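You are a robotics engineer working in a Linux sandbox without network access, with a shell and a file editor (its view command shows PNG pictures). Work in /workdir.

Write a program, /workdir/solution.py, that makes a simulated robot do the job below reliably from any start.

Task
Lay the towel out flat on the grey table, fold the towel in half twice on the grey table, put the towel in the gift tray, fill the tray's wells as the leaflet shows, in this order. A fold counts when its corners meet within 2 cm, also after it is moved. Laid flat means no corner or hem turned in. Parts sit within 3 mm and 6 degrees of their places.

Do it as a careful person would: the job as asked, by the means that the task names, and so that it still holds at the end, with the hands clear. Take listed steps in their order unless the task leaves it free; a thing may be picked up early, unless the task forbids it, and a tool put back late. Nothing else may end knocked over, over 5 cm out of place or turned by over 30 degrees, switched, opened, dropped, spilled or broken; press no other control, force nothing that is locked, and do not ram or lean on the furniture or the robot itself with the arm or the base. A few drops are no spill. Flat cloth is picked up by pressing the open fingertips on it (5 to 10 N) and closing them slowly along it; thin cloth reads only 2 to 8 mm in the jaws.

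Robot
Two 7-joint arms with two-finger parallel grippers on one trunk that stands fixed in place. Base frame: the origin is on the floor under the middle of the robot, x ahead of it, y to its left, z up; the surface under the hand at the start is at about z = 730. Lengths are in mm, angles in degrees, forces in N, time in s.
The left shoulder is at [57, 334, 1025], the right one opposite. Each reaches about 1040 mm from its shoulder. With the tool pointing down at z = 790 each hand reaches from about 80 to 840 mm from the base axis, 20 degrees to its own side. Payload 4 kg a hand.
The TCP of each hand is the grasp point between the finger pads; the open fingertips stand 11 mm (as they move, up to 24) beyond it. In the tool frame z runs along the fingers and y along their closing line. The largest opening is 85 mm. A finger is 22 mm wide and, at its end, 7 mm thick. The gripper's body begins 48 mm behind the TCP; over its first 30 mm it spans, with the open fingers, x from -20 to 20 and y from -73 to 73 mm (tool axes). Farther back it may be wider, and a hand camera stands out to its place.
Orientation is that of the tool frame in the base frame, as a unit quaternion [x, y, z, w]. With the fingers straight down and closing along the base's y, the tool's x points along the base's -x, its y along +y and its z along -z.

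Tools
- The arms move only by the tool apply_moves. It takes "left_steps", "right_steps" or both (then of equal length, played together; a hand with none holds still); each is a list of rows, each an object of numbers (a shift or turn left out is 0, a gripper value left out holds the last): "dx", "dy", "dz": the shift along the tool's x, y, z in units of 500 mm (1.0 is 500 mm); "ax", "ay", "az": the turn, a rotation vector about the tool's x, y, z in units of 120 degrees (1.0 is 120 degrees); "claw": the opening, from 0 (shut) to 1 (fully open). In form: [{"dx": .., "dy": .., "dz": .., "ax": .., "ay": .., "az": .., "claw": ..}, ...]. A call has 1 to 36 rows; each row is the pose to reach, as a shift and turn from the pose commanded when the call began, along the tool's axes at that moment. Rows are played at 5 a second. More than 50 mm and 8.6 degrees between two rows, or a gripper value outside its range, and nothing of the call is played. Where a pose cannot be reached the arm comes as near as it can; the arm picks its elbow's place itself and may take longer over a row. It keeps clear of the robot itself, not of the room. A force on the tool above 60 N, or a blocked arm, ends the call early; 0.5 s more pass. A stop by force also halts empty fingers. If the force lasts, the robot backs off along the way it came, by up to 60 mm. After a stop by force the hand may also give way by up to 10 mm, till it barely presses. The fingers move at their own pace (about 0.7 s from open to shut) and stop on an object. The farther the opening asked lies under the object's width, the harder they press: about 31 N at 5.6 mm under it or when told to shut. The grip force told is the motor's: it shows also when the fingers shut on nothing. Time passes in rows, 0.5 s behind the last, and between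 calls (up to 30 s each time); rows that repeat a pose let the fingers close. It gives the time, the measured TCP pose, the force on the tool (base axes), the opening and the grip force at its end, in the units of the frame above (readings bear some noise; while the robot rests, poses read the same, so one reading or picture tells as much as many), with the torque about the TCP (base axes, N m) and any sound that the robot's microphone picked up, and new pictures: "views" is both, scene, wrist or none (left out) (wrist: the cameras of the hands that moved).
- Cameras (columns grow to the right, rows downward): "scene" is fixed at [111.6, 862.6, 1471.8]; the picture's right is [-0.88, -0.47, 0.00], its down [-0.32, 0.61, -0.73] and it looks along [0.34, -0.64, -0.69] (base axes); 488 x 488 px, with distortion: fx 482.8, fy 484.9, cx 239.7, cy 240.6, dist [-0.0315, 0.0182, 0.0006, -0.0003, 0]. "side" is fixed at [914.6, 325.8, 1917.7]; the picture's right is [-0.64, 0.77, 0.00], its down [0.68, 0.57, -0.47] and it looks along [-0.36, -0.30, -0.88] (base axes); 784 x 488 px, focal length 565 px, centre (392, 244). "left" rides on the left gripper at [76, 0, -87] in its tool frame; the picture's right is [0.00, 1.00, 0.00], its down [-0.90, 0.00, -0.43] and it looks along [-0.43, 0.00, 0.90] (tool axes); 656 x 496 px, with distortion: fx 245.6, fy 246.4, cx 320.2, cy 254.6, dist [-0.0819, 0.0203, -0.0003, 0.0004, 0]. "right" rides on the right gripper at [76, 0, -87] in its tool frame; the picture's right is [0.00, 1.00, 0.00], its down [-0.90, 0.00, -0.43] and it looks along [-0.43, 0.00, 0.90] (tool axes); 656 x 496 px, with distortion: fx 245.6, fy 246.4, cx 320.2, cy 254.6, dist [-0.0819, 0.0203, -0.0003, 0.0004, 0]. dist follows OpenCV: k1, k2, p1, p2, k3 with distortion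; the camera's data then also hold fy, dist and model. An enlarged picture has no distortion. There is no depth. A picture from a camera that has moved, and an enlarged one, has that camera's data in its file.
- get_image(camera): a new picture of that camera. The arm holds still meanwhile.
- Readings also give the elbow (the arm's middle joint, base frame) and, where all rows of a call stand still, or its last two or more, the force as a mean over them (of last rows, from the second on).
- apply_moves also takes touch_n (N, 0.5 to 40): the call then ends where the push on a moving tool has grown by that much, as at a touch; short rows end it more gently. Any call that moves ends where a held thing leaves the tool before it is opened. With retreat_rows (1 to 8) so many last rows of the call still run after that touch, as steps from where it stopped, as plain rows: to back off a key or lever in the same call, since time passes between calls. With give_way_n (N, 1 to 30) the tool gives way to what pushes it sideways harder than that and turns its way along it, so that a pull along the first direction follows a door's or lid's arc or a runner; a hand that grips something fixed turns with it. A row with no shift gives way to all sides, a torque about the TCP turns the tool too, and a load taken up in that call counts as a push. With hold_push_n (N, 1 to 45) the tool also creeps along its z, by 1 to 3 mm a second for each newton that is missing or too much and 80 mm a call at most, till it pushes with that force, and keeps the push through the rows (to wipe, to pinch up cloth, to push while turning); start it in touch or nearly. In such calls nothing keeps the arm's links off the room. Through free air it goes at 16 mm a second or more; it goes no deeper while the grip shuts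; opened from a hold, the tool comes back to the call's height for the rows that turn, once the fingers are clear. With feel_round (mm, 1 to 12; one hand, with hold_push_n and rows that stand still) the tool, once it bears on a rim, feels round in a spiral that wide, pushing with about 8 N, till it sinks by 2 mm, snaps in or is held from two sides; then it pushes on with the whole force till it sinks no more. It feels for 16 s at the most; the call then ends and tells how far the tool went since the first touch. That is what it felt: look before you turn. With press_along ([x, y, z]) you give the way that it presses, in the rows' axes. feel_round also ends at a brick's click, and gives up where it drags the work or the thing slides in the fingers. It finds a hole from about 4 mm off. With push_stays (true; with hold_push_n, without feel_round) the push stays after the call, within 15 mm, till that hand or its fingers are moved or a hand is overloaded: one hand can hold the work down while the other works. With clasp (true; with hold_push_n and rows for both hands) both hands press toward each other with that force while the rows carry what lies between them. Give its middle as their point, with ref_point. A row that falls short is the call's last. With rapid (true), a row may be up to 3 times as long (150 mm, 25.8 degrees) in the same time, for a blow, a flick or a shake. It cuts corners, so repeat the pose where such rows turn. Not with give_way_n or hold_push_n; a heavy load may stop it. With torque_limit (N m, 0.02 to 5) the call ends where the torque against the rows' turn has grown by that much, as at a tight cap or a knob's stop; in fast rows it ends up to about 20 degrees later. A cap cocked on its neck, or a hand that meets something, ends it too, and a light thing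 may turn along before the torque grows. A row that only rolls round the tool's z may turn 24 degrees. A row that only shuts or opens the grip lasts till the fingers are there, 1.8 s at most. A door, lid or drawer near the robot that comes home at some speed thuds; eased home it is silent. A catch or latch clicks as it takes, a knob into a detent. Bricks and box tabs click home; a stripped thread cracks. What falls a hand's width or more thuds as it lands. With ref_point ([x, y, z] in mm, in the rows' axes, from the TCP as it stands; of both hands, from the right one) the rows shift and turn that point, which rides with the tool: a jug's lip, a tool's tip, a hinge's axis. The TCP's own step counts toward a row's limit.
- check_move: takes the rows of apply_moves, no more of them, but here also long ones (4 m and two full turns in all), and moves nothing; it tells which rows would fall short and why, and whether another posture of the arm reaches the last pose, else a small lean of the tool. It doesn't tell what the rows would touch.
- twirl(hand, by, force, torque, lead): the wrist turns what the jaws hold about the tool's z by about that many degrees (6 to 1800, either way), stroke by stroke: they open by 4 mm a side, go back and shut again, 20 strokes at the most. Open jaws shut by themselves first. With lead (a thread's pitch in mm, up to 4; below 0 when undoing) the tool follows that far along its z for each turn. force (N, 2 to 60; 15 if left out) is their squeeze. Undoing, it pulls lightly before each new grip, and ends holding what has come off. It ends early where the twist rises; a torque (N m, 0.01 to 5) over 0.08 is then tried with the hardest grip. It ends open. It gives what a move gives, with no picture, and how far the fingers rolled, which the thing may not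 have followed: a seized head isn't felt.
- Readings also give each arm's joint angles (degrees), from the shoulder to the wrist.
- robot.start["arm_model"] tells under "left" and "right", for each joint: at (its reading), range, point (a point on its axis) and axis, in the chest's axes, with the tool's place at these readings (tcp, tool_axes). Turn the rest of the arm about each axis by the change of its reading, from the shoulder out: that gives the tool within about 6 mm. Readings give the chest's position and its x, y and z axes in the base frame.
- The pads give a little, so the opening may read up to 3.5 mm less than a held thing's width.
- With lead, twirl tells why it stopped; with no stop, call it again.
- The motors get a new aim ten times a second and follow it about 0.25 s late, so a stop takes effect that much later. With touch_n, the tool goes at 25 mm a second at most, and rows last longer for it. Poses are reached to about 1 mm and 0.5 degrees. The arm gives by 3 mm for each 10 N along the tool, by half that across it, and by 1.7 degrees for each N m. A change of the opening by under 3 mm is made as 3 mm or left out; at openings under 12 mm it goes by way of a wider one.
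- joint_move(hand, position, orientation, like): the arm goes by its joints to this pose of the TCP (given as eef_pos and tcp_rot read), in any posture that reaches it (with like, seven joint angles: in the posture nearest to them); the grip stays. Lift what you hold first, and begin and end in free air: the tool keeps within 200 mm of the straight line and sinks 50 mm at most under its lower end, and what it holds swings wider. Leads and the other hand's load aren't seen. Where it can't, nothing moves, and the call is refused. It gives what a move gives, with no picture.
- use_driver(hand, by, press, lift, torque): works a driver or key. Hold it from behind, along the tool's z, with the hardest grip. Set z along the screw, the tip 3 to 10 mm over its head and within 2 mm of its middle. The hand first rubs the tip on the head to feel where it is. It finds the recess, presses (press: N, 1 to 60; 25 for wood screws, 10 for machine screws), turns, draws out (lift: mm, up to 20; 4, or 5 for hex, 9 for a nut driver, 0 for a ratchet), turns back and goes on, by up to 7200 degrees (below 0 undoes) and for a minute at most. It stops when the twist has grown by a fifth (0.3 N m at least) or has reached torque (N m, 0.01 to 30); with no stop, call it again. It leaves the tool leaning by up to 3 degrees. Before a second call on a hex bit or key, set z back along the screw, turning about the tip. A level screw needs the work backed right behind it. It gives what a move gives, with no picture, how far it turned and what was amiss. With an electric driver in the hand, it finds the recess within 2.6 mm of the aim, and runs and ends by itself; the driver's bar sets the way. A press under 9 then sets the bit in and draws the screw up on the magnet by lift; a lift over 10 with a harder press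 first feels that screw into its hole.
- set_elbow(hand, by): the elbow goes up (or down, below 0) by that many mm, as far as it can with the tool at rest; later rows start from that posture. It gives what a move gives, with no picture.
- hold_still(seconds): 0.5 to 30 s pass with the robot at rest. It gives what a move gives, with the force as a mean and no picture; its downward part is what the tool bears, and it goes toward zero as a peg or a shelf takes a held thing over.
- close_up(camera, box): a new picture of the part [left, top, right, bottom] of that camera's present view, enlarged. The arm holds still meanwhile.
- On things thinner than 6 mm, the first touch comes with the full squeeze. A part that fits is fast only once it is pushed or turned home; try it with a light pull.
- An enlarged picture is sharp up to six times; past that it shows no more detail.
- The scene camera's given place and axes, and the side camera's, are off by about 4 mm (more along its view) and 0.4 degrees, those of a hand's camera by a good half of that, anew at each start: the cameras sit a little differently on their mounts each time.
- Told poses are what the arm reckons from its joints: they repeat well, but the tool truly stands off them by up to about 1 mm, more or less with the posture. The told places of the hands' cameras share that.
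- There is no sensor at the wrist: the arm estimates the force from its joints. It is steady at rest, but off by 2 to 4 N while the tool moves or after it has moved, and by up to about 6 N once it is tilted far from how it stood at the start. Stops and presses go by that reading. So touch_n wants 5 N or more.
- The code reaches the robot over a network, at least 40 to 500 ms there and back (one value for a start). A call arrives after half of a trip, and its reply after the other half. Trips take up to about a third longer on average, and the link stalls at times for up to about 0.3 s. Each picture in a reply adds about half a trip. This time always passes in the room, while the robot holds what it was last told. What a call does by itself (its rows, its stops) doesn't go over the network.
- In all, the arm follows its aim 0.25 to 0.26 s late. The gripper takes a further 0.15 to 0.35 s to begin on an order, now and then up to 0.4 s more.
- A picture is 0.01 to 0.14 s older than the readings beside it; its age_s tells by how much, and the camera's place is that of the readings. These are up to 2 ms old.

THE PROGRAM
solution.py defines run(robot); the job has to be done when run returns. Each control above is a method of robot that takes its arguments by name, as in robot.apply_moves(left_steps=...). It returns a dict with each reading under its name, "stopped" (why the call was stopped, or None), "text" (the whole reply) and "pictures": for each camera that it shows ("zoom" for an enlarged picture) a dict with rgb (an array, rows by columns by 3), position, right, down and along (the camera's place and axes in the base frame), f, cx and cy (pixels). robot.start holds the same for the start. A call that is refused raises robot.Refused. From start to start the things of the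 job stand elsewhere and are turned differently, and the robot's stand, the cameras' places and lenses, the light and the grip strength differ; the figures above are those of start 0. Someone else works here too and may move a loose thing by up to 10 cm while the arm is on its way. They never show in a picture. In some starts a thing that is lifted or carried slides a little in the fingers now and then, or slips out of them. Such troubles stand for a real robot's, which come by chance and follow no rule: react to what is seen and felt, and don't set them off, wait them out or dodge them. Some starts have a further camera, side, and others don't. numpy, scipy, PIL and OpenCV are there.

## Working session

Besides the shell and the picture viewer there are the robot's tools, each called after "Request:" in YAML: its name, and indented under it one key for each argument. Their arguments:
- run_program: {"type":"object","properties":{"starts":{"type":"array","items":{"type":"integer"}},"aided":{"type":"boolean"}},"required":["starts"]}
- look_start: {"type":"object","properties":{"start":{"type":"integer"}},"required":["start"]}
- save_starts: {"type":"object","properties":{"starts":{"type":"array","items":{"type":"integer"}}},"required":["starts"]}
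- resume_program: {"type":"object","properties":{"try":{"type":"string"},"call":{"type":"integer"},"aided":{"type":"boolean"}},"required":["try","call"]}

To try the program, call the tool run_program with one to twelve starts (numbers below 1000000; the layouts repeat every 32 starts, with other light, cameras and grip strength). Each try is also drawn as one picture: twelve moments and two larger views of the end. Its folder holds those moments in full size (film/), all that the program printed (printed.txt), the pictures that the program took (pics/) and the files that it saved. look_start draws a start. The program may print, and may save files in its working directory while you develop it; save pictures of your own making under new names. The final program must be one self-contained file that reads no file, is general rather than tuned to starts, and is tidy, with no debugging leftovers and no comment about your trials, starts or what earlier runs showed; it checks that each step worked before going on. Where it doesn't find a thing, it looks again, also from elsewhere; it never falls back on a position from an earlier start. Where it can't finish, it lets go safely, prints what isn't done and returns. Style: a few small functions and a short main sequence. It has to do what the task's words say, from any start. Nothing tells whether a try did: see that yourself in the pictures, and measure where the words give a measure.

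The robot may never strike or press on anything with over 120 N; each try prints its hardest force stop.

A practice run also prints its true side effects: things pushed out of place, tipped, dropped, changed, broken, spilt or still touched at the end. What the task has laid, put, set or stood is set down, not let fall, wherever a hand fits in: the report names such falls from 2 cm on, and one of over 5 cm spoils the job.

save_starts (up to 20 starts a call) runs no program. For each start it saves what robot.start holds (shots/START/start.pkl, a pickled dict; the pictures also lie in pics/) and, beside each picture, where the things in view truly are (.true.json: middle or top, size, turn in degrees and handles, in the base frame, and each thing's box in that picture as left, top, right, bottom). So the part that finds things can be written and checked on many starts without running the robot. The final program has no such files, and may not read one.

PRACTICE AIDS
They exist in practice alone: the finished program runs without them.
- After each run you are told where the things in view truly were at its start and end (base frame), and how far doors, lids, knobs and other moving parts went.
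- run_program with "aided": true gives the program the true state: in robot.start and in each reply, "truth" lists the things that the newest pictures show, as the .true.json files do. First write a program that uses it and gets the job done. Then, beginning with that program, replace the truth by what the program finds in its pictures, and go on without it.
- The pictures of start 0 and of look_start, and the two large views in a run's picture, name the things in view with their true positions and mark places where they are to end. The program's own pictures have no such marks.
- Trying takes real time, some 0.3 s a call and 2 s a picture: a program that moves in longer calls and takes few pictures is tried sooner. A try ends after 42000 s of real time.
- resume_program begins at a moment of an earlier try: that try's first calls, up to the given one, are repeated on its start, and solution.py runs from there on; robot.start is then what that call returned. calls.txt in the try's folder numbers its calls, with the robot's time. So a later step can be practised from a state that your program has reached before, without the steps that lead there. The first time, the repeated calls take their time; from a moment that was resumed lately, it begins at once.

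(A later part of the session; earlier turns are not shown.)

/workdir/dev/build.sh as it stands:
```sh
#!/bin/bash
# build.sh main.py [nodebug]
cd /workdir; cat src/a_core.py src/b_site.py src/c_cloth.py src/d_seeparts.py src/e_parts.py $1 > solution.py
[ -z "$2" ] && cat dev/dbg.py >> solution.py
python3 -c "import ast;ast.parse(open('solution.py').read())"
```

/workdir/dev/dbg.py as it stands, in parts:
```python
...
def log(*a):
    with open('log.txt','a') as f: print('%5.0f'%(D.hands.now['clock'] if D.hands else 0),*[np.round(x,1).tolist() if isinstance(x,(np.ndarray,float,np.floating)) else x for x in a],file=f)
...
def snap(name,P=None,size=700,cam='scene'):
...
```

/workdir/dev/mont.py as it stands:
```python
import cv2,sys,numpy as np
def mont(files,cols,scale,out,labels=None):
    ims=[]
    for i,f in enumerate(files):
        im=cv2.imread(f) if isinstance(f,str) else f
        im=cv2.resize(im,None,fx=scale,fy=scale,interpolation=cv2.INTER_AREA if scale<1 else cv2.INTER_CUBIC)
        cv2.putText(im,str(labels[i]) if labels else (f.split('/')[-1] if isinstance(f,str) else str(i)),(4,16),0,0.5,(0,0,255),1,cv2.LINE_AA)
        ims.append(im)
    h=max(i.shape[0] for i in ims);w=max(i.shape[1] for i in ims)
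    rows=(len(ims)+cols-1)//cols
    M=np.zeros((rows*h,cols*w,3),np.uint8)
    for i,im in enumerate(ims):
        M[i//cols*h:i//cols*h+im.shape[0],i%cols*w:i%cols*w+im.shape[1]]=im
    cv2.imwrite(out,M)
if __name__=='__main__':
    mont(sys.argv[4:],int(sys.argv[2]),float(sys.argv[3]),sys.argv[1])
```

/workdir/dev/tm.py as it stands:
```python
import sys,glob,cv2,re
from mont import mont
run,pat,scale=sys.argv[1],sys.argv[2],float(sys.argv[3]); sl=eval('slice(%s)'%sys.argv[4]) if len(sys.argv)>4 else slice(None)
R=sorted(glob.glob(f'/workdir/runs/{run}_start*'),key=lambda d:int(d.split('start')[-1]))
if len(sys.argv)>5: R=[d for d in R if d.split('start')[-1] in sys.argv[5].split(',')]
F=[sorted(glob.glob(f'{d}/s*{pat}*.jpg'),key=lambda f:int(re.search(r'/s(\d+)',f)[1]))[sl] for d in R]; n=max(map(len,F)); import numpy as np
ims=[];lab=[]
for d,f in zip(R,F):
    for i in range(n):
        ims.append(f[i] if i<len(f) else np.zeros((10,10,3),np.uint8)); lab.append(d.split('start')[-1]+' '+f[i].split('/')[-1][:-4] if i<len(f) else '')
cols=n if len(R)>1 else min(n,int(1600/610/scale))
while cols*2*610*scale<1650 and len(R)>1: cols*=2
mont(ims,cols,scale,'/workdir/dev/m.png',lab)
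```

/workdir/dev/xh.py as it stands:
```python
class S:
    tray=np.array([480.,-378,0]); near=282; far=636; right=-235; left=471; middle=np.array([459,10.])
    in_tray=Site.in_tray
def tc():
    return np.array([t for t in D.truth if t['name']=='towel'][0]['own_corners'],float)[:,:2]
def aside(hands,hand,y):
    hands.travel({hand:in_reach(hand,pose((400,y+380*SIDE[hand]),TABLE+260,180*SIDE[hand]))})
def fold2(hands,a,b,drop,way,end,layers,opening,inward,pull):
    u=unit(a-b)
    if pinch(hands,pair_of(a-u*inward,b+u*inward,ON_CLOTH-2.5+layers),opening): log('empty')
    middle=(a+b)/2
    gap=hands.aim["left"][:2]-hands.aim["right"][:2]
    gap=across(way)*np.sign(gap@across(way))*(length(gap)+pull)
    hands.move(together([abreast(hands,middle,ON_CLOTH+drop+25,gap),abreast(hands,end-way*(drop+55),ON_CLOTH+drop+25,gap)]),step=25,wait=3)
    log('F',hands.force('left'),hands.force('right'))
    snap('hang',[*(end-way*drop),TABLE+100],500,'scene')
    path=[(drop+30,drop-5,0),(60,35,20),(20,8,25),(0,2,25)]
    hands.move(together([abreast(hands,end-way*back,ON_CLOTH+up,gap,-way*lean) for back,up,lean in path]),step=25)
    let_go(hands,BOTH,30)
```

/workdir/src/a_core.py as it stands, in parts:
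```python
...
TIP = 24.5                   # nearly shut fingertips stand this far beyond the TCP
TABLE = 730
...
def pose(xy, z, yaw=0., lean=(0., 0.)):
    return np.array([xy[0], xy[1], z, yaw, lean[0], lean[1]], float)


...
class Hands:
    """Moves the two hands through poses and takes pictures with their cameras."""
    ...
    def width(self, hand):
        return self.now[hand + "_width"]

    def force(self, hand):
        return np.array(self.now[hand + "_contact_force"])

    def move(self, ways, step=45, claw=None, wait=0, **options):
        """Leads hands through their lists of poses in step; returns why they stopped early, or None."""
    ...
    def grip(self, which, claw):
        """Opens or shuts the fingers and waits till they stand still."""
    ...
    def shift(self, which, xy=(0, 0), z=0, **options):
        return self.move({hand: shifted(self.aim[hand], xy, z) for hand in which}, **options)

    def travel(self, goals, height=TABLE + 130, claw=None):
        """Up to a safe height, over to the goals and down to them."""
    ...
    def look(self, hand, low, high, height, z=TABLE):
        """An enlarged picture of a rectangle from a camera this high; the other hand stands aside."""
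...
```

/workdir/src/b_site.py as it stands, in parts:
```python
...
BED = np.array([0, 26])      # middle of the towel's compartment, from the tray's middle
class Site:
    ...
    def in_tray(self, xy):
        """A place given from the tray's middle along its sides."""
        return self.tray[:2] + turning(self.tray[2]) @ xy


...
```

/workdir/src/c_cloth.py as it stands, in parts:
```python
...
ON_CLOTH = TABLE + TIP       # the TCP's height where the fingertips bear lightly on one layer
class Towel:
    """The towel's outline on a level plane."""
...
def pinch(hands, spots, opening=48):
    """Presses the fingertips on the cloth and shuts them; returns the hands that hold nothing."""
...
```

View /workdir/dev/m.png

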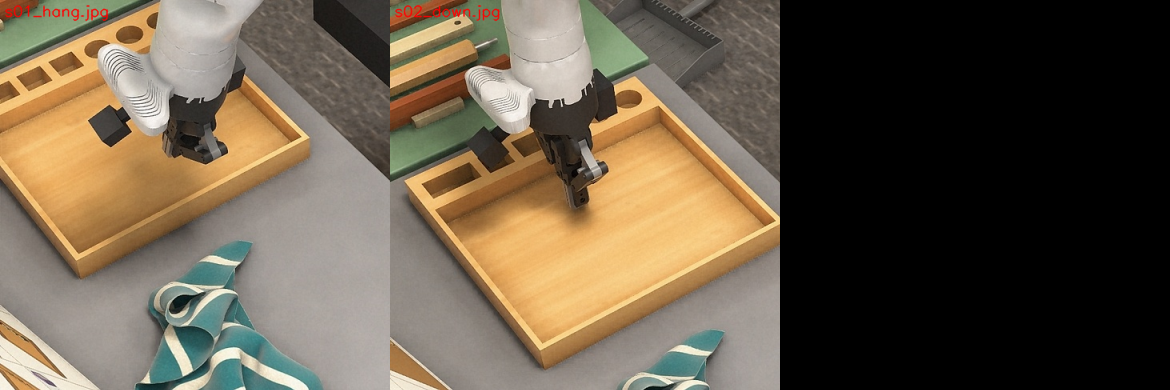

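```bash
cd /workdir && sed -n '88,95p;113,118p' runs/019_start1/calls.txt
```

```text
88 185.1 s close_up
89 189.5 s apply_moves
90 192.6 s apply_moves
91 197.3 s apply_moves
92 197.5 s get_image
93 197.9 s close_up
94 202.7 s apply_moves
95 204.5 s apply_moves
113 252.2 s apply_moves
114 257.9 s apply_moves
115 258.1 s close_up
116 261.3 s apply_moves
117 264.8 s apply_moves
118 266.5 s apply_moves
```

Request:
resume_program:
  try: "019_start1"
  call: 115
  aided: true

```text
start 1: the program ran to its end; ended at 287 s after 16 calls; force stops 0; side effects: none; picture: runs/021_start1/film.png
truly, at the start (base frame, mm): towel middle [557.0, -58.0, 751.0], its own corners [[573.0, 53.0, 731.0], [525.0, -92.0, 731.0], [456.0, -161.0, 741.0], [654.0, -21.0, 731.0]], 20% lying open; grey table top [615.0, -45.0, 730.0], turned -90.0 degrees; gift tray top [475.0, -349.0, 735.0], turned -90.0 degrees; cedar block middle [347.0, 434.0, 752.0], turned 171.0 degrees; cedar block middle [622.0, 221.0, 752.0], turned 43.0 degrees; soap bar middle [709.0, 178.0, 752.0], turned -76.0 degrees; teal mending spool middle [532.0, 305.0, 753.0], turned -134.0 degrees; yellow mending spool middle [347.0, 288.0, 753.0], turned -57.0 degrees; cream mending spool middle [633.0, 308.0, 753.0], turned 132.0 degrees; gift tray middle [475.0, -375.0, 745.0], turned -90.0 degrees; gift tray leaflet middle [774.0, -142.0, 863.0], turned -79.0 degrees
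truly, at the end (base frame, mm): towel middle [488.0, -363.0, 742.0], its own corners [[555.0, -282.0, 739.0], [541.0, -248.0, 744.0], [560.0, -285.0, 736.0], [560.0, -285.0, 738.0]], 23% lying open; grey table top [615.0, -45.0, 730.0], turned -90.0 degrees; gift tray top [475.0, -349.0, 735.0], turned -90.0 degrees; cedar block middle [347.0, 434.0, 752.0], turned 171.0 degrees; cedar block middle [738.0, 264.0, 752.0], turned 48.0 degrees; soap bar middle [709.0, 178.0, 752.0], turned -76.0 degrees; teal mending spool middle [530.0, 332.0, 753.0], turned -128.0 degrees; yellow mending spool middle [347.0, 355.0, 753.0], turned -44.0 degrees; cream mending spool middle [632.0, 354.0, 753.0], turned 137.0 degrees; gift tray middle [475.0, -375.0, 745.0], turned -90.0 degrees; stretcher middle [530.0, -632.0, 747.0], turned 0.0 degrees; hand wheel middle [350.0, -660.0, 761.0], turned 90.0 degrees; gift tray leaflet middle [774.0, -142.0, 863.0], turned -79.0 degrees; loom beam middle [524.0, -690.0, 743.0], turned -90.0 degrees
```

```bash
cd /workdir/dev && rm -f m.png; ls ../runs | tail -1; cat ../runs/021*/log.txt | cut -c1-200; python3 mont.py m.png 3 0.8 ../runs/021*/s*.jpg
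```

```text
021_start1
  271 pinch r [472.0, -38.4, -180.0, 0.0, 0.0] w 8.1 F 10.5
  276   TRUE hang [[544, -147, 736], [546, -141, 736], [546, -150, 734], [546, -149, 736]] 0.2 821.0
  281   TRUE down [[558, -295, 739], [544, -260, 744], [562, -298, 737], [562, -298, 738]] 0.2 775.0
  287   TRUE s03_towel call 16 [[555, -282, 739], [541, -248, 744], [560, -285, 736], [560, -285, 738]] 0.2 775.0
  287   box [484.1, -351.2] [157.3, 207.3] 1.4 area 0.240
  287   GAPS {'01': 37, '02': 6, '03': 5, '12': 42, '13': 42, '23': 2}
  287 END real 273
```

View /workdir/dev/m.png

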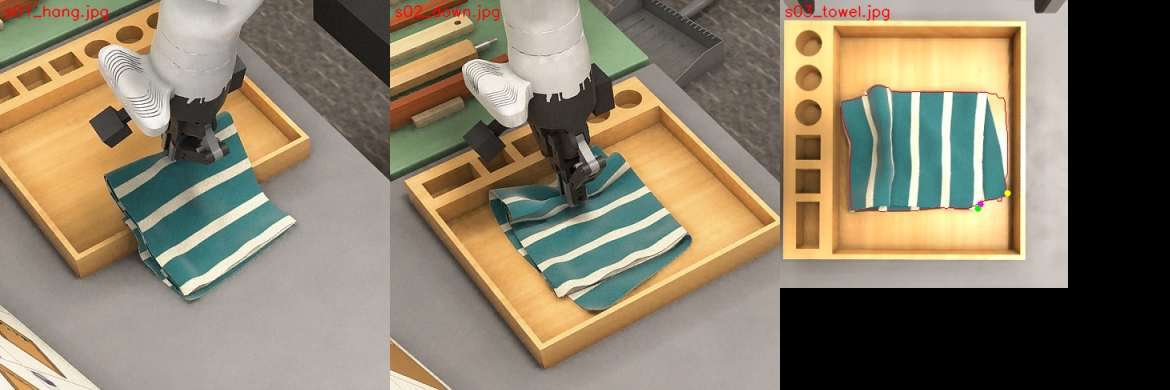

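```bash
cd /workdir && cat > dev/x3.py <<'EOF'
def run(robot):
    hands=Hands(robot); site=S(); aside(hands,'left',0)
    xy=np.array([472,-97+29.3*2]); yaw=-180
    pinch(hands,{'right':pose(xy,ON_CLOTH+1.5,yaw)},48)
    c=site.in_tray(BED); z=ON_CLOTH+5
    hands.move({'right':[pose(xy,z+25,yaw),pose(xy+20*Y,z+100,yaw),pose(xy+60*Y,z+170,yaw)]},step=15)
    snap('hang',[*xy,TABLE+100],400)
    yaw=-270
    hands.move({'right':[pose(c+105*X,z+170,yaw),pose(c+105*X,z+130,yaw)]},step=25)
    snap('hang',[*c,TABLE+100],400)
    hands.move({'right':[pose(c+b*X,z+u,yaw) for b,u in((90,118),(60,105),(20,70),(-10,25),(-15,8),(-15,2))]},step=15)
    snap('down',[*c,TABLE+30],400)
    for w in (12,24,36,48,60): hands.move({'right':pose(c-(15+w/2-4)*X,z+2,yaw)},claw=w)
    log(hands.force('right'))
    hands.shift(['right'],z=70,step=25)
    Towel(hands.look('right',c-180,c+180,330),c-180,c+180,TABLE+12)
EOF
cat dev/xh.py dev/x3.py > /tmp/m.py; dev/build.sh /tmp/m.py
```

```text
(no output)
```

Request:
resume_program:
  try: "019_start1"
  call: 115
  aided: true

```text
start 1: the program ran to its end; ended at 297 s after 21 calls; force stops 0; side effects: none; picture: runs/022_start1/film.png
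truly, at the start (base frame, mm): towel middle [557.0, -58.0, 751.0], its own corners [[573.0, 53.0, 731.0], [525.0, -92.0, 731.0], [456.0, -161.0, 741.0], [654.0, -21.0, 731.0]], 20% lying open; grey table top [615.0, -45.0, 730.0], turned -90.0 degrees; gift tray top [475.0, -349.0, 735.0], turned -90.0 degrees; cedar block middle [347.0, 434.0, 752.0], turned 171.0 degrees; cedar block middle [622.0, 221.0, 752.0], turned 43.0 degrees; soap bar middle [709.0, 178.0, 752.0], turned -76.0 degrees; teal mending spool middle [532.0, 305.0, 753.0], turned -134.0 degrees; yellow mending spool middle [347.0, 288.0, 753.0], turned -57.0 degrees; cream mending spool middle [633.0, 308.0, 753.0], turned 132.0 degrees; gift tray middle [475.0, -375.0, 745.0], turned -90.0 degrees; gift tray leaflet middle [774.0, -142.0, 863.0], turned -79.0 degrees
truly, at the end (base frame, mm): towel middle [511.0, -344.0, 747.0], its own corners [[589.0, -430.0, 741.0], [557.0, -247.0, 743.0], [569.0, -421.0, 736.0], [584.0, -422.0, 736.0]], 21% lying open; grey table top [615.0, -45.0, 730.0], turned -90.0 degrees; gift tray top [475.0, -349.0, 735.0], turned -90.0 degrees; cedar block middle [347.0, 434.0, 752.0], turned 171.0 degrees; cedar block middle [738.0, 264.0, 752.0], turned 48.0 degrees; soap bar middle [709.0, 178.0, 752.0], turned -76.0 degrees; teal mending spool middle [530.0, 332.0, 753.0], turned -128.0 degrees; yellow mending spool middle [347.0, 355.0, 753.0], turned -44.0 degrees; cream mending spool middle [632.0, 354.0, 753.0], turned 137.0 degrees; gift tray middle [475.0, -375.0, 745.0], turned -90.0 degrees; stretcher middle [530.0, -632.0, 747.0], turned 0.0 degrees; hand wheel middle [350.0, -660.0, 761.0], turned 90.0 degrees; gift tray leaflet middle [774.0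, -142.0, 863.0], turned -79.0 degrees; loom beam middle [524.0, -690.0, 743.0], turned -90.0 degrees
```

```bash
cd /workdir/dev && rm -f m.png; cat ../runs/022*/log.txt | cut -c1-200; python3 mont.py m.png 4 0.8 ../runs/022*/s*.jpg
```

```text
  271 pinch r [472.0, -38.4, -180.0, 0.0, 0.0] w 7.5 F 8.4
  274   TRUE hang [[537, 50, 777], [467, 23, 739], [538, 3, 766], [540, 36, 766]] 0.1 921.0
  279   TRUE hang [[602, -424, 739], [576, -248, 742], [570, -411, 736], [589, -413, 736]] 0.1 881.0
  284   TRUE down [[593, -428, 740], [560, -246, 743], [574, -419, 736], [580, -419, 736]] 0.2 772.0
  291 [0.1, 0.4, 0.2]
  296   TRUE s04_towel call 21 [[589, -430, 741], [557, -247, 743], [569, -421, 736], [584, -422, 736]] 0.2 772.0
  296   box [523.5, -337.0] [167.0, 186.0] 0.0 area 0.204
  296   GAPS {'02': 22, '03': 10, '23': 15}
  296 END real 155
```

View /workdir/dev/m.png

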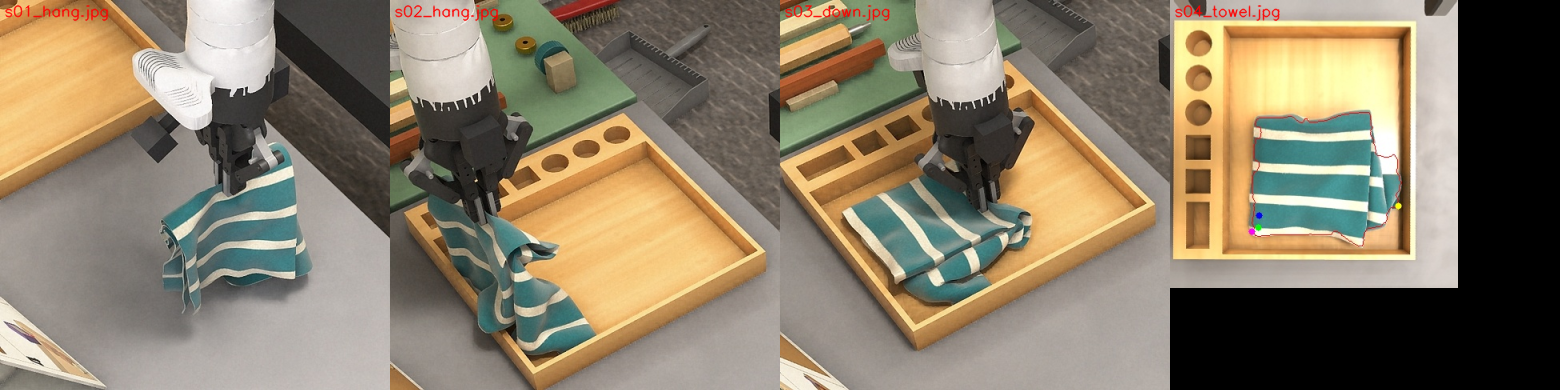

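```bash
cd /workdir && cat > dev/x3.py <<'EOF'
def run(robot):
    hands=Hands(robot); site=S(); aside(hands,'left',0)
    xy=np.array([546-58.6,-97+7]); yaw=-90
    pinch(hands,{'right':pose(xy,ON_CLOTH+1.5,yaw)},52)
    c=site.in_tray(BED); z=ON_CLOTH+5
    hands.move({'right':[pose(xy,z+25,yaw),pose(xy+20*Y,z+100,yaw)]},step=15)
    snap('hang',[*xy,TABLE+100],400)
    hands.move({'right':[pose(xy+60*Y,z+170,yaw),pose(xy+100*Y,z+240,yaw)]},step=15)
    snap('hang',[*(xy+100*Y),TABLE+130],400)
    yaw=-180; c=c-15*Y
    hands.move({'right':[pose(c+75*X,z+240,yaw),pose(c+75*X,z+200,yaw)]},step=25)
    snap('hang',[*c,TABLE+100],400)
    hands.move({'right':[pose(c+b*X,z+u,yaw) for b,u in((55,175),(10,140),(-50,80),(-90,25),(-97,8),(-97,2))]},step=15)
    snap('down',[*c,TABLE+30],400)
    for w in (20,40,60): hands.move({'right':hands.aim['right']},claw=w)
    log(hands.force('right'))
    hands.shift(['right'],z=70,step=25)
    Towel(hands.look('right',c-180,c+180,330),c-180,c+180,TABLE+12)
EOF
cat > dev/x4.py <<'EOF'
def run(robot):
    hands=Hands(robot); site=S(); aside(hands,'left',0)
    inner=np.array([472,-97+56]); yaw=-180
    tip=lambda w: TIP-13.5*(w/85)**3
    at=lambda w,up=0: pose(inner-w/2*Y,TABLE+tip(w)+up,yaw,3*Y)
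    hands.travel({'right':at(66,40)},claw=66)
    hands.move({'right':[at(66,20),at(66,6),at(66,1)]},step=15,wait=2); log(hands.force('right'))
    for w in (58,50,42,34,26,18,10):
        hands.move({'right':at(w,1)},claw=w,wait=1); log(w,hands.width('right'),hands.force('right'))
    hands.grip(['right'],0); log(hands.width('right'))
    xy=inner
    c=site.in_tray(BED); z=ON_CLOTH+5
    hands.move({'right':[pose(xy,z+25,yaw),pose(xy+20*Y,z+100,yaw)]},step=15)
    snap('hang',[*xy,TABLE+100],400)
    hands.move({'right':[pose(xy+60*Y,z+190,yaw)]},step=15)
    snap('hang',[*xy,TABLE+100],400)
    yaw=-270
    hands.move({'right':[pose(c+85*X,z+190,yaw),pose(c+85*X,z+155,yaw)]},step=25)
    snap('hang',[*c,TABLE+100],400)
    hands.move({'right':[pose(c+b*X,z+u,yaw) for b,u in((70,140),(35,120),(-10,75),(-38,25),(-44,12))]},step=15)
    snap('down',[*c,TABLE+30],400)
    for w in (20,40,60): hands.move({'right':pose(c-(44+w/2-4)*X,z+12,yaw)},claw=w)
    hands.shift(['right'],z=70,step=25)
    Towel(hands.look('right',c-180,c+180,330),c-180,c+180,TABLE+12)
EOF
cat dev/xh.py dev/x3.py > /tmp/m.py; dev/build.sh /tmp/m.py
```

```text
(no output)
```

Request:
resume_program:
  try: "019_start1"
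  call: 115
  aided: true

```text
start 1: the program ran to its end; ended at 297 s after 21 calls; force stops 0; side effects: none; picture: runs/023_start1/film.png
truly, at the start (base frame, mm): towel middle [557.0, -58.0, 751.0], its own corners [[573.0, 53.0, 731.0], [525.0, -92.0, 731.0], [456.0, -161.0, 741.0], [654.0, -21.0, 731.0]], 20% lying open; grey table top [615.0, -45.0, 730.0], turned -90.0 degrees; gift tray top [475.0, -349.0, 735.0], turned -90.0 degrees; cedar block middle [347.0, 434.0, 752.0], turned 171.0 degrees; cedar block middle [622.0, 221.0, 752.0], turned 43.0 degrees; soap bar middle [709.0, 178.0, 752.0], turned -76.0 degrees; teal mending spool middle [532.0, 305.0, 753.0], turned -134.0 degrees; yellow mending spool middle [347.0, 288.0, 753.0], turned -57.0 degrees; cream mending spool middle [633.0, 308.0, 753.0], turned 132.0 degrees; gift tray middle [475.0, -375.0, 745.0], turned -90.0 degrees; gift tray leaflet middle [774.0, -142.0, 863.0], turned -79.0 degrees
truly, at the end (base frame, mm): towel middle [475.0, -359.0, 744.0], its own corners [[571.0, -420.0, 741.0], [522.0, -368.0, 736.0], [578.0, -387.0, 736.0], [571.0, -423.0, 736.0]], 24% lying open; grey table top [615.0, -45.0, 730.0], turned -90.0 degrees; gift tray top [475.0, -349.0, 735.0], turned -90.0 degrees; cedar block middle [347.0, 434.0, 752.0], turned 171.0 degrees; cedar block middle [738.0, 264.0, 752.0], turned 48.0 degrees; soap bar middle [709.0, 178.0, 752.0], turned -76.0 degrees; teal mending spool middle [530.0, 332.0, 753.0], turned -128.0 degrees; yellow mending spool middle [347.0, 355.0, 753.0], turned -44.0 degrees; cream mending spool middle [632.0, 354.0, 753.0], turned 137.0 degrees; gift tray middle [475.0, -375.0, 745.0], turned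 -90.0 degrees; stretcher middle [530.0, -632.0, 747.0], turned 0.0 degrees; hand wheel middle [350.0, -660.0, 761.0], turned 90.0 degrees; loom beam middle [524.0, -690.0, 743.0], turned -90.0 degrees; gift tray leaflet middle [774.0, -142.0, 863.0], turned -79.0 degrees; thumb nut middle [350.0, -730.0, 736.0], turned -90.0 degrees
```

```bash
cd /workdir; cat dev/xh.py dev/x4.py > /tmp/m.py; dev/build.sh /tmp/m.py
```

```text
(no output)
```

Request:
resume_program:
  try: "019_start1"
  call: 115
  aided: true

```text
start 1: the program ran to its end; ended at 304 s after 28 calls; force stops 0; side effects: none; picture: runs/024_start1/film.png
truly, at the start (base frame, mm): towel middle [557.0, -58.0, 751.0], its own corners [[573.0, 53.0, 731.0], [525.0, -92.0, 731.0], [456.0, -161.0, 741.0], [654.0, -21.0, 731.0]], 20% lying open; grey table top [615.0, -45.0, 730.0], turned -90.0 degrees; gift tray top [475.0, -349.0, 735.0], turned -90.0 degrees; cedar block middle [347.0, 434.0, 752.0], turned 171.0 degrees; cedar block middle [622.0, 221.0, 752.0], turned 43.0 degrees; soap bar middle [709.0, 178.0, 752.0], turned -76.0 degrees; teal mending spool middle [532.0, 305.0, 753.0], turned -134.0 degrees; yellow mending spool middle [347.0, 288.0, 753.0], turned -57.0 degrees; cream mending spool middle [633.0, 308.0, 753.0], turned 132.0 degrees; gift tray middle [475.0, -375.0, 745.0], turned -90.0 degrees; gift tray leaflet middle [774.0, -142.0, 863.0], turned -79.0 degrees
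truly, at the end (base frame, mm): towel middle [478.0, -349.0, 745.0], its own corners [[569.0, -435.0, 742.0], [508.0, -338.0, 736.0], [541.0, -417.0, 736.0], [534.0, -417.0, 737.0]], 25% lying open; grey table top [615.0, -45.0, 730.0], turned -90.0 degrees; gift tray top [475.0, -349.0, 735.0], turned -90.0 degrees; cedar block middle [347.0, 434.0, 752.0], turned 171.0 degrees; cedar block middle [738.0, 264.0, 752.0], turned 48.0 degrees; soap bar middle [709.0, 178.0, 752.0], turned -76.0 degrees; teal mending spool middle [530.0, 332.0, 753.0], turned -128.0 degrees; yellow mending spool middle [347.0, 355.0, 753.0], turned -44.0 degrees; cream mending spool middle [632.0, 354.0, 753.0], turned 137.0 degrees; gift tray middle [475.0, -375.0, 745.0], turned -90.0 degrees; stretcher middle [530.0, -632.0, 747.0], turned 0.0 degrees; hand wheel middle [350.0, -660.0, 761.0], turned 90.0 degrees; gift tray leaflet middle [774.0, -142.0, 863.0], turned -79.0 degrees; loom beam middle [524.0, -690.0, 743.0], turned -90.0 degrees
```

```bash
cd /workdir/dev && rm -f m.png; cat ../runs/02[34]*/log.txt | cut -c1-200; python3 mont.py m.png 5 0.65 ../runs/02[34]*/s*.jpg
```

```text
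  271 pinch r [487.4, -90.0, -90.0, 0.0, 0.0] w 5.7 F 9.2
  274   TRUE hang [[548, 75, 735], [553, 68, 732], [549, 75, 731], [550, 78, 732]] 0.2 849.0
  278   TRUE hang [[545, 75, 832], [502, 9, 773], [517, 63, 807], [537, 63, 819]] 0.1 989.0
  282   TRUE hang [[621, -440, 795], [546, -377, 736], [593, -411, 766], [601, -434, 780]] 0.1 949.0
  287   TRUE down [[570, -421, 739], [522, -368, 736], [578, -387, 736], [571, -425, 736]] 0.2 770.0
  293 [0.7, 0.6, 0.6]
  296   TRUE s05_towel call 21 [[571, -420, 741], [522, -368, 736], [578, -387, 736], [571, -423, 736]] 0.2 766.0
  296   box [479.0, -360.7] [219.2, 142.4] -2.9 area 0.227
  296   GAPS {'01': 71, '02': 34, '03': 5, '12': 59, '13': 73, '23': 36}
  296 END real 166
  267 [0.4, -0.6, 5.1]
  268 58 58.0 [-0.9, -1.1, 3.8]
  270 50 49.9 [0.4, -1.6, 4.7]
  271 42 40.8 [-0.3, -0.2, 4.4]
  273 34 33.3 [0.4, -1.0, 5.2]
  274 26 23.7 [-1.2, 1.2, 4.5]
  276 18 16.4 [-0.3, -1.8, 4.8]
  277 10 10.9 [-1.0, -3.3, 7.6]
  280 7.5
  283   TRUE hang [[557, 62, 734], [558, 56, 733], [554, 65, 731], [556, 66, 732]] 0.2 863.0
  285   TRUE hang [[546, 42, 780], [499, -25, 733], [539, -1, 765], [540, 22, 766]] 0.1 953.0
  290   TRUE hang [[594, -412, 739], [507, -343, 736], [545, -413, 736], [570, -417, 736]] 0.1 918.0
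  294   TRUE down [[573, -435, 743], [509, -338, 736], [541, -417, 736], [534, -417, 739]] 0.2 777.0
  304   TRUE s05_towel call 28 [[569, -435, 742], [508, -338, 736], [541, -417, 736], [534, -417, 737]] 0.2 771.0
  304   box [484.9, -338.9] [209.5, 185.9] -4.5 area 0.257
  304   GAPS {'01': 114, '02': 33, '03': 39, '12': 85, '13': 83, '23': 7}
  304 END real 162
```

View /workdir/dev/m.png

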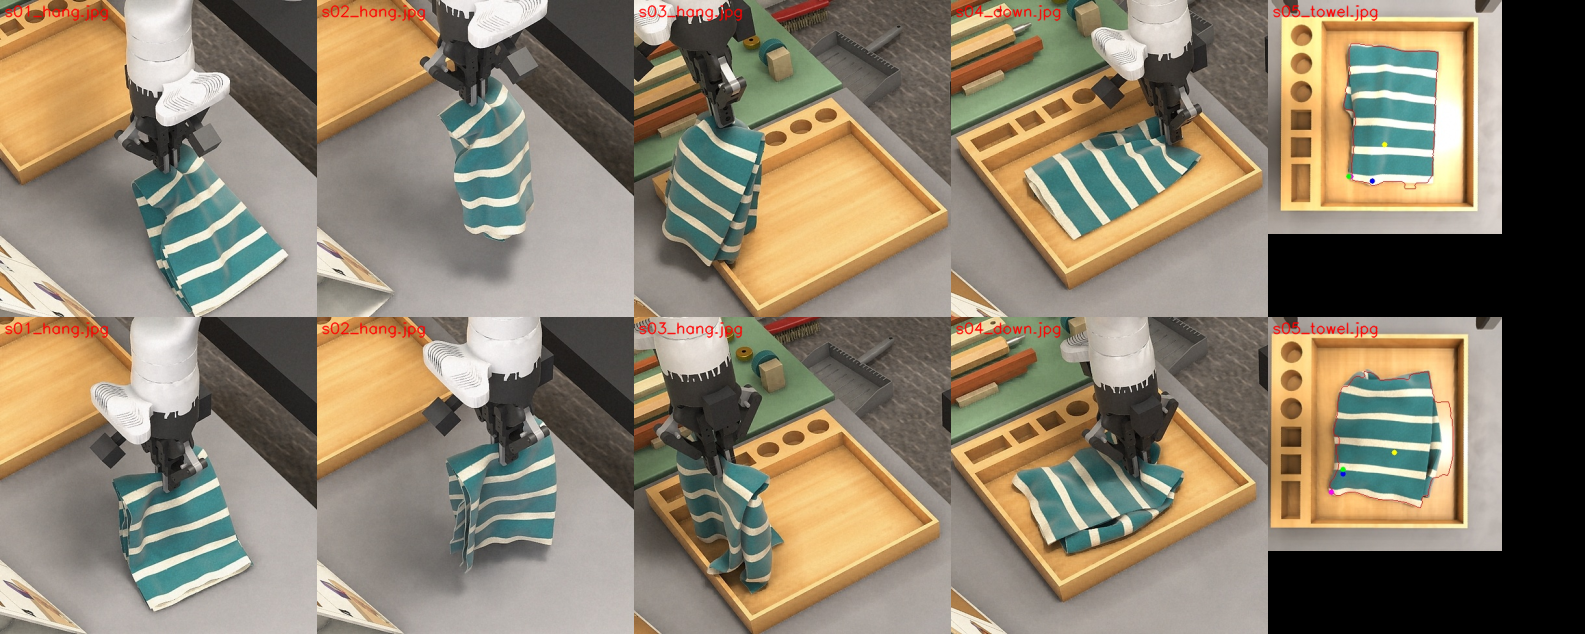

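```bash
cd /workdir && cat > dev/x3.py <<'EOF'
def run(robot):
    hands=Hands(robot); site=S(); aside(hands,'left',0)
    xy=np.array([546-58.6,-97+7]); yaw=-90
    pinch(hands,{'right':pose(xy,ON_CLOTH+1.5,yaw)},52)
    c=site.in_tray(BED+(15,-111)); z=ON_CLOTH+5
    hands.move({'right':[pose(xy-10*Y,z+25,yaw),pose(xy-50*Y,z+75,yaw),pose(c+110*Y,z+75,yaw)]},step=15)
    snap('hang',[*(c+200*Y),TABLE+30],400)
    hands.move({'right':[pose(c+8*Y,z+75,yaw)]},step=15)
    snap('hang',[*(c+100*Y),TABLE+30],400)
    hands.move({'right':[pose(c+14*Y,z+35,yaw),pose(c+14*Y,z+10,yaw),pose(c+14*Y,z+2,yaw)]},step=10)
    snap('down',[*(c+100*Y),TABLE+30],400)
    for w in (20,40,60): hands.move({'right':hands.aim['right']},claw=w)
    hands.shift(['right'],z=70,step=25); c=site.in_tray(BED)
    Towel(hands.look('right',c-180,c+180,330),c-180,c+180,TABLE+12)
EOF
cat dev/xh.py dev/x3.py > /tmp/m.py; dev/build.sh /tmp/m.py
```

```text
(no output)
```

Request:
resume_program:
  try: "019_start1"
  call: 115
  aided: true

```text
start 1: the program ran to its end; ended at 294 s after 19 calls; force stops 0; side effects: none; picture: runs/025_start1/film.png
truly, at the start (base frame, mm): towel middle [557.0, -58.0, 751.0], its own corners [[573.0, 53.0, 731.0], [525.0, -92.0, 731.0], [456.0, -161.0, 741.0], [654.0, -21.0, 731.0]], 20% lying open; grey table top [615.0, -45.0, 730.0], turned -90.0 degrees; gift tray top [475.0, -349.0, 735.0], turned -90.0 degrees; cedar block middle [347.0, 434.0, 752.0], turned 171.0 degrees; cedar block middle [622.0, 221.0, 752.0], turned 43.0 degrees; soap bar middle [709.0, 178.0, 752.0], turned -76.0 degrees; teal mending spool middle [532.0, 305.0, 753.0], turned -134.0 degrees; yellow mending spool middle [347.0, 288.0, 753.0],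 turned -57.0 degrees; cream mending spool middle [633.0, 308.0, 753.0], turned 132.0 degrees; gift tray middle [475.0, -375.0, 745.0], turned -90.0 degrees; gift tray leaflet middle [774.0, -142.0, 863.0], turned -79.0 degrees
truly, at the end (base frame, mm): towel middle [496.0, -367.0, 743.0], its own corners [[565.0, -279.0, 741.0], [571.0, -284.0, 738.0], [568.0, -277.0, 737.0], [568.0, -277.0, 739.0]], 22% lying open; grey table top [615.0, -45.0, 730.0], turned -90.0 degrees; gift tray top [475.0, -349.0, 735.0], turned -90.0 degrees; cedar block middle [347.0, 434.0, 752.0], turned 171.0 degrees; cedar block middle [738.0, 264.0, 752.0], turned 48.0 degrees; soap bar middle [709.0, 178.0, 752.0], turned -76.0 degrees; teal mending spool middle [530.0, 332.0, 753.0], turned -128.0 degrees; yellow mending spool middle [347.0, 355.0, 753.0], turned -44.0 degrees; cream mending spool middle [632.0, 354.0, 753.0], turned 137.0 degrees; gift tray middle [475.0, -375.0, 745.0], turned -90.0 degrees; stretcher middle [530.0, -632.0, 747.0], turned 0.0 degrees; hand wheel middle [350.0, -660.0, 761.0], turned 90.0 degrees; gift tray leaflet middle [774.0, -142.0, 863.0], turned -79.0 degrees; loom beam middle [524.0, -690.0, 743.0], turned -90.0 degrees
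```

```bash
cd /workdir/dev && rm -f m.png; cat ../runs/025*/log.txt | cut -c1-200; python3 mont.py m.png 4 0.75 ../runs/025*/s*.jpg
```

```text
  271 pinch r [487.4, -90.0, -90.0, 0.0, 0.0] w 5.7 F 9.2
  277   TRUE hang [[558, -185, 738], [565, -189, 736], [562, -183, 732], [563, -181, 733]] 0.2 824.0
  280   TRUE hang [[568, -296, 740], [571, -298, 736], [569, -292, 736], [569, -293, 738]] 0.2 824.0
  282   TRUE down [[566, -284, 741], [571, -289, 738], [569, -283, 737], [569, -283, 739]] 0.2 770.0
  293   TRUE s04_towel call 19 [[565, -279, 741], [571, -284, 738], [568, -277, 737], [568, -277, 739]] 0.2 770.0
  293   box [503.4, -369.7] [160.4, 184.8] -2.6 area 0.203
  293   GAPS {'01': 8, '02': 5, '03': 4, '12': 7, '13': 7, '23': 2}
  293 END real 155
```

View /workdir/dev/m.png

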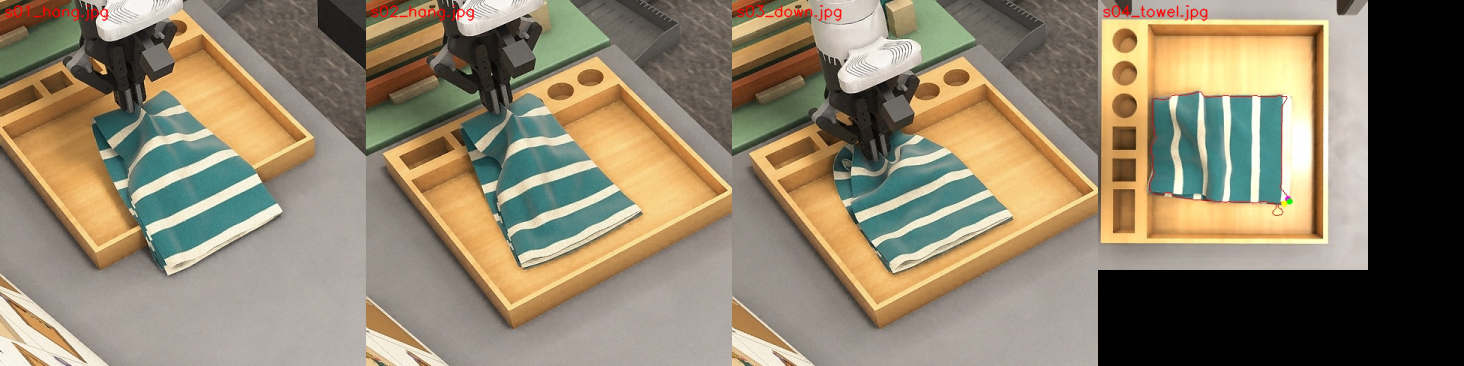

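```bash
cd /workdir/dev && python3 tm.py 018 towel 0.55 "0,5" 12,17,19; for s in 12 17 19; do grep -v "parts\|pick\|GAPS\|box\|force on the tool" ../runs/018_start$s/log.txt | cut -c1-150; done
```

```text
    8 site [380.0, -474.0, 0.0] 184.0 536.0 -331.0 371.0
   74   TRUE s12_towel call 47 [[354, -34, 731], [392, -148, 733], [337, -254, 736], [493, -93, 731]] 0.2 809.0
   84 pinch l [349.0, -49.0, 113.3, 0.0, 0.0] w 7.6 F 9.2 r [435.0, -249.0, -246.7, 0.0, 0.0] w 4.0 F 7.9
   91 stretch 327.1 [-0.7, -3.7, 2.0] [0.2, 3.4, -2.6] 3.2 4.0
  104   TRUE s13_towel call 59 [[539, 62, 731], [250, -195, 731], [416, -331, 731], [448, -122, 731]] 0.5 761.0
  116 pinch l [511.0, 62.0, 229.4, 0.0, 0.0] w 3.2 F 4.3 r [289.0, -197.0, -130.6, 0.0, 0.0] w 2.8 F 6.0
  122 stretch 369.4 [1.3, -2.6, 3.1] [0.2, 3.0, -1.9] 3.2 2.8
  144   TRUE s14_towel call 72 [[206, 105, 731], [187, -301, 731], [484, -302, 731], [437, 87, 748]] 0.9 751.0
  157 pinch l [429.0, 62.0, 273.6, 0.0, 0.0] w 4.0 F 7.1 r [451.0, -283.0, -266.4, 0.0, 0.0] w 3.2 F 6.5
  163 stretch 363.7 [0.2, -2.8, -0.5] [-1.0, 2.8, -3.1] 2.4 2.8
  181   SHORT left [221.0, 60.9, 769.5, 270.0, 0.0, 0.0] [248.5, 61.4, 755.0, 269.9, -0.0, -0.2] right [221.0, -232.8, 769.5, -270.0, 0.0, -6.0] [257.
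  186   TRUE s15_towel call 86 [[214, 131, 733], [230, -281, 731], [467, -273, 731], [500, 129, 747]] 0.9 748.0
  196 pinch l [248.0, 117.0, 272.4, 0.0, 0.0] w 7.6 F 9.0 r [264.0, -264.0, -267.6, 0.8, -20.0] w 8.0 F 9.8
  202 stretch 387.3 [-0.4, -4.4, 1.3] [-0.9, 1.7, -2.3] 2.8 3.2
  218   TRUE s16_towel call 100 [[185, 118, 731], [175, -296, 731], [433, -304, 731], [464, 87, 745]] 0.9 746.0
  218 END real 449
    9 site [428.0, -618.0, 0.0] 240.0 584.0 -475.0 219.0
   94   TRUE s09_towel call 57 [[349, -118, 741], [432, -259, 731], [356, -314, 736], [504, -179, 731]] 0.2 798.0
  104 pinch l [358.0, -153.0, 122.0, 0.0, 0.0] w 6.1 F 2.9 r [460.0, -316.0, -238.0, 0.0, 0.0] w 3.2 F 4.4
  112 stretch 300.6 [-0.8, -5.3, -1.3] [-0.8, 2.4, -0.2] 6.1 3.2
  123   TRUE s10_towel call 69 [[545, -63, 735], [323, -278, 731], [456, -393, 732], [455, -216, 731]] 0.4 772.0
  136 pinch l [554.0, -71.0, 250.2, 0.0, 0.0] w 3.8 F 2.3 r [443.0, -379.0, -289.8, 0.0, 0.0] w 2.9 F 6.7
  143 stretch 388.4 [0.4, -3.7, -0.1] [-1.8, 0.5, -0.5] 3.8 2.9
  161   SHORT left [269.0, -70.8, 769.5, 270.0, 0.0, 0.0] [269.7, -67.3, 754.8, 270.2, -0.0, 0.3] right [269.0, -389.2, 769.5, -270.0, 0.0, 0.0] [282.
  165   TRUE s11_towel call 82 [[573, -28, 753], [439, -312, 735], [478, -457, 733], [390, -60, 736]] 0.6 758.0
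  178 pinch l [422.0, -68.0, 282.2, 0.0, 0.0] w 2.9 F 5.0 r [499.0, -423.0, -257.8, 0.0, 0.0] w 2.9 F 4.1
  184 stretch 373.3 [-1.2, -3.9, -0.6] [-1.8, 1.8, -0.3] 2.9 2.9
  203   TRUE s12_towel call 95 [[505, -30, 731], [528, -439, 737], [239, -457, 732], [223, -59, 729]] 0.9 754.0
  216 pinch l [478.0, -43.0, 272.9, 0.0, 0.0] w 2.9 F 3.5 r [497.0, -424.0, -267.1, 0.0, 0.0] w 2.9 F 5.8
  222 stretch 405.8 [0.0, -3.1, 0.5] [-1.4, 1.9, 0.0] 2.9 2.9
  239   SHORT left [269.0, -62.1, 769.5, 270.0, 0.0, 0.0] [271.9, -59.1, 755.2, 270.2, 0.2, 0.3] right [269.0, -397.9, 769.5, -270.0, 0.0, 0.0] [278.0
  243   TRUE s13_towel call 108 [[492, -26, 731], [496, -427, 731], [279, -437, 731], [285, -26, 731]] 0.8 746.0
  243 END real 463
    8 site [578.0, -278.0, 0.0] 386.0 734.0 -135.0 567.0
   61   TRUE s06_towel call 37 [[632, 175, 731], [611, 33, 731], [566, -81, 736], [753, 91, 749]] 0.2 795.0
   72 pinch l [646.0, 125.0, 256.5, 0.0, 0.0] w 4.1 F 9.8 r [601.0, -62.0, -283.5, 0.0, 0.0] w 3.6 F 5.9
   81 stretch 333.4 [-0.9, -3.8, -1.1] [-0.7, 3.4, -0.2] 4.1 3.6
   93   TRUE s07_towel call 49 [[625, 289, 762], [552, 87, 740], [691, -93, 745], [625, 252, 732]] 0.4 771.0
  105 pinch l [671.0, 270.0, 273.4, 0.0, 0.0] w 5.6 F 7.0 r [692.0, -86.0, -266.6, 0.0, 0.0] w 1.5 F 2.6
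  112 stretch 424.0 [-1.5, -0.4, -2.9] [-0.7, 1.1, -0.6] 4.1 1.5
  124   TRUE s08_towel call 61 [[682, 361, 731], [545, 139, 740], [748, -63, 744], [543, 271, 732]] 0.4 775.0
  136 pinch l [577.0, 268.0, 296.4, 0.0, 0.0] w 6.5 F 7.4 r [730.0, -40.0, -243.6, 0.0, 0.0] w 2.7 F 0.9
  139   SHORT left [577.0, 268.0, 853.0, 296.4, 0.0, 0.0] [578.2, 270.3, 852.4, 296.2, -0.0, 0.4] right [730.0, -40.0, 853.0, -243.6, 0.0, 0.0] [728.9
  144 stretch 364.9 [-0.5, -3.0, -1.4] [0.3, 2.7, 0.3] 3.2 2.7
  162   TRUE s09_towel call 75 [[650, 336, 731], [417, 180, 741], [387, -93, 739], [363, 303, 718]] 0.6 752.0
  175 pinch l [626.0, 306.0, 236.4, 0.0, 0.0] w 3.2 F 2.3 r [415.0, -11.0, -123.6, 0.0, 0.0] w 3.6 F 7.6
  181 stretch 431.2 [-0.7, -4.0, -0.4] [-1.0, 5.1, -0.1] 3.2 3.6
  194   TRUE s10_towel call 86 [[710, 317, 731], [571, 19, 740], [681, -137, 782], [544, 142, 741]] 0.4 782.0
  194 END real 473
```

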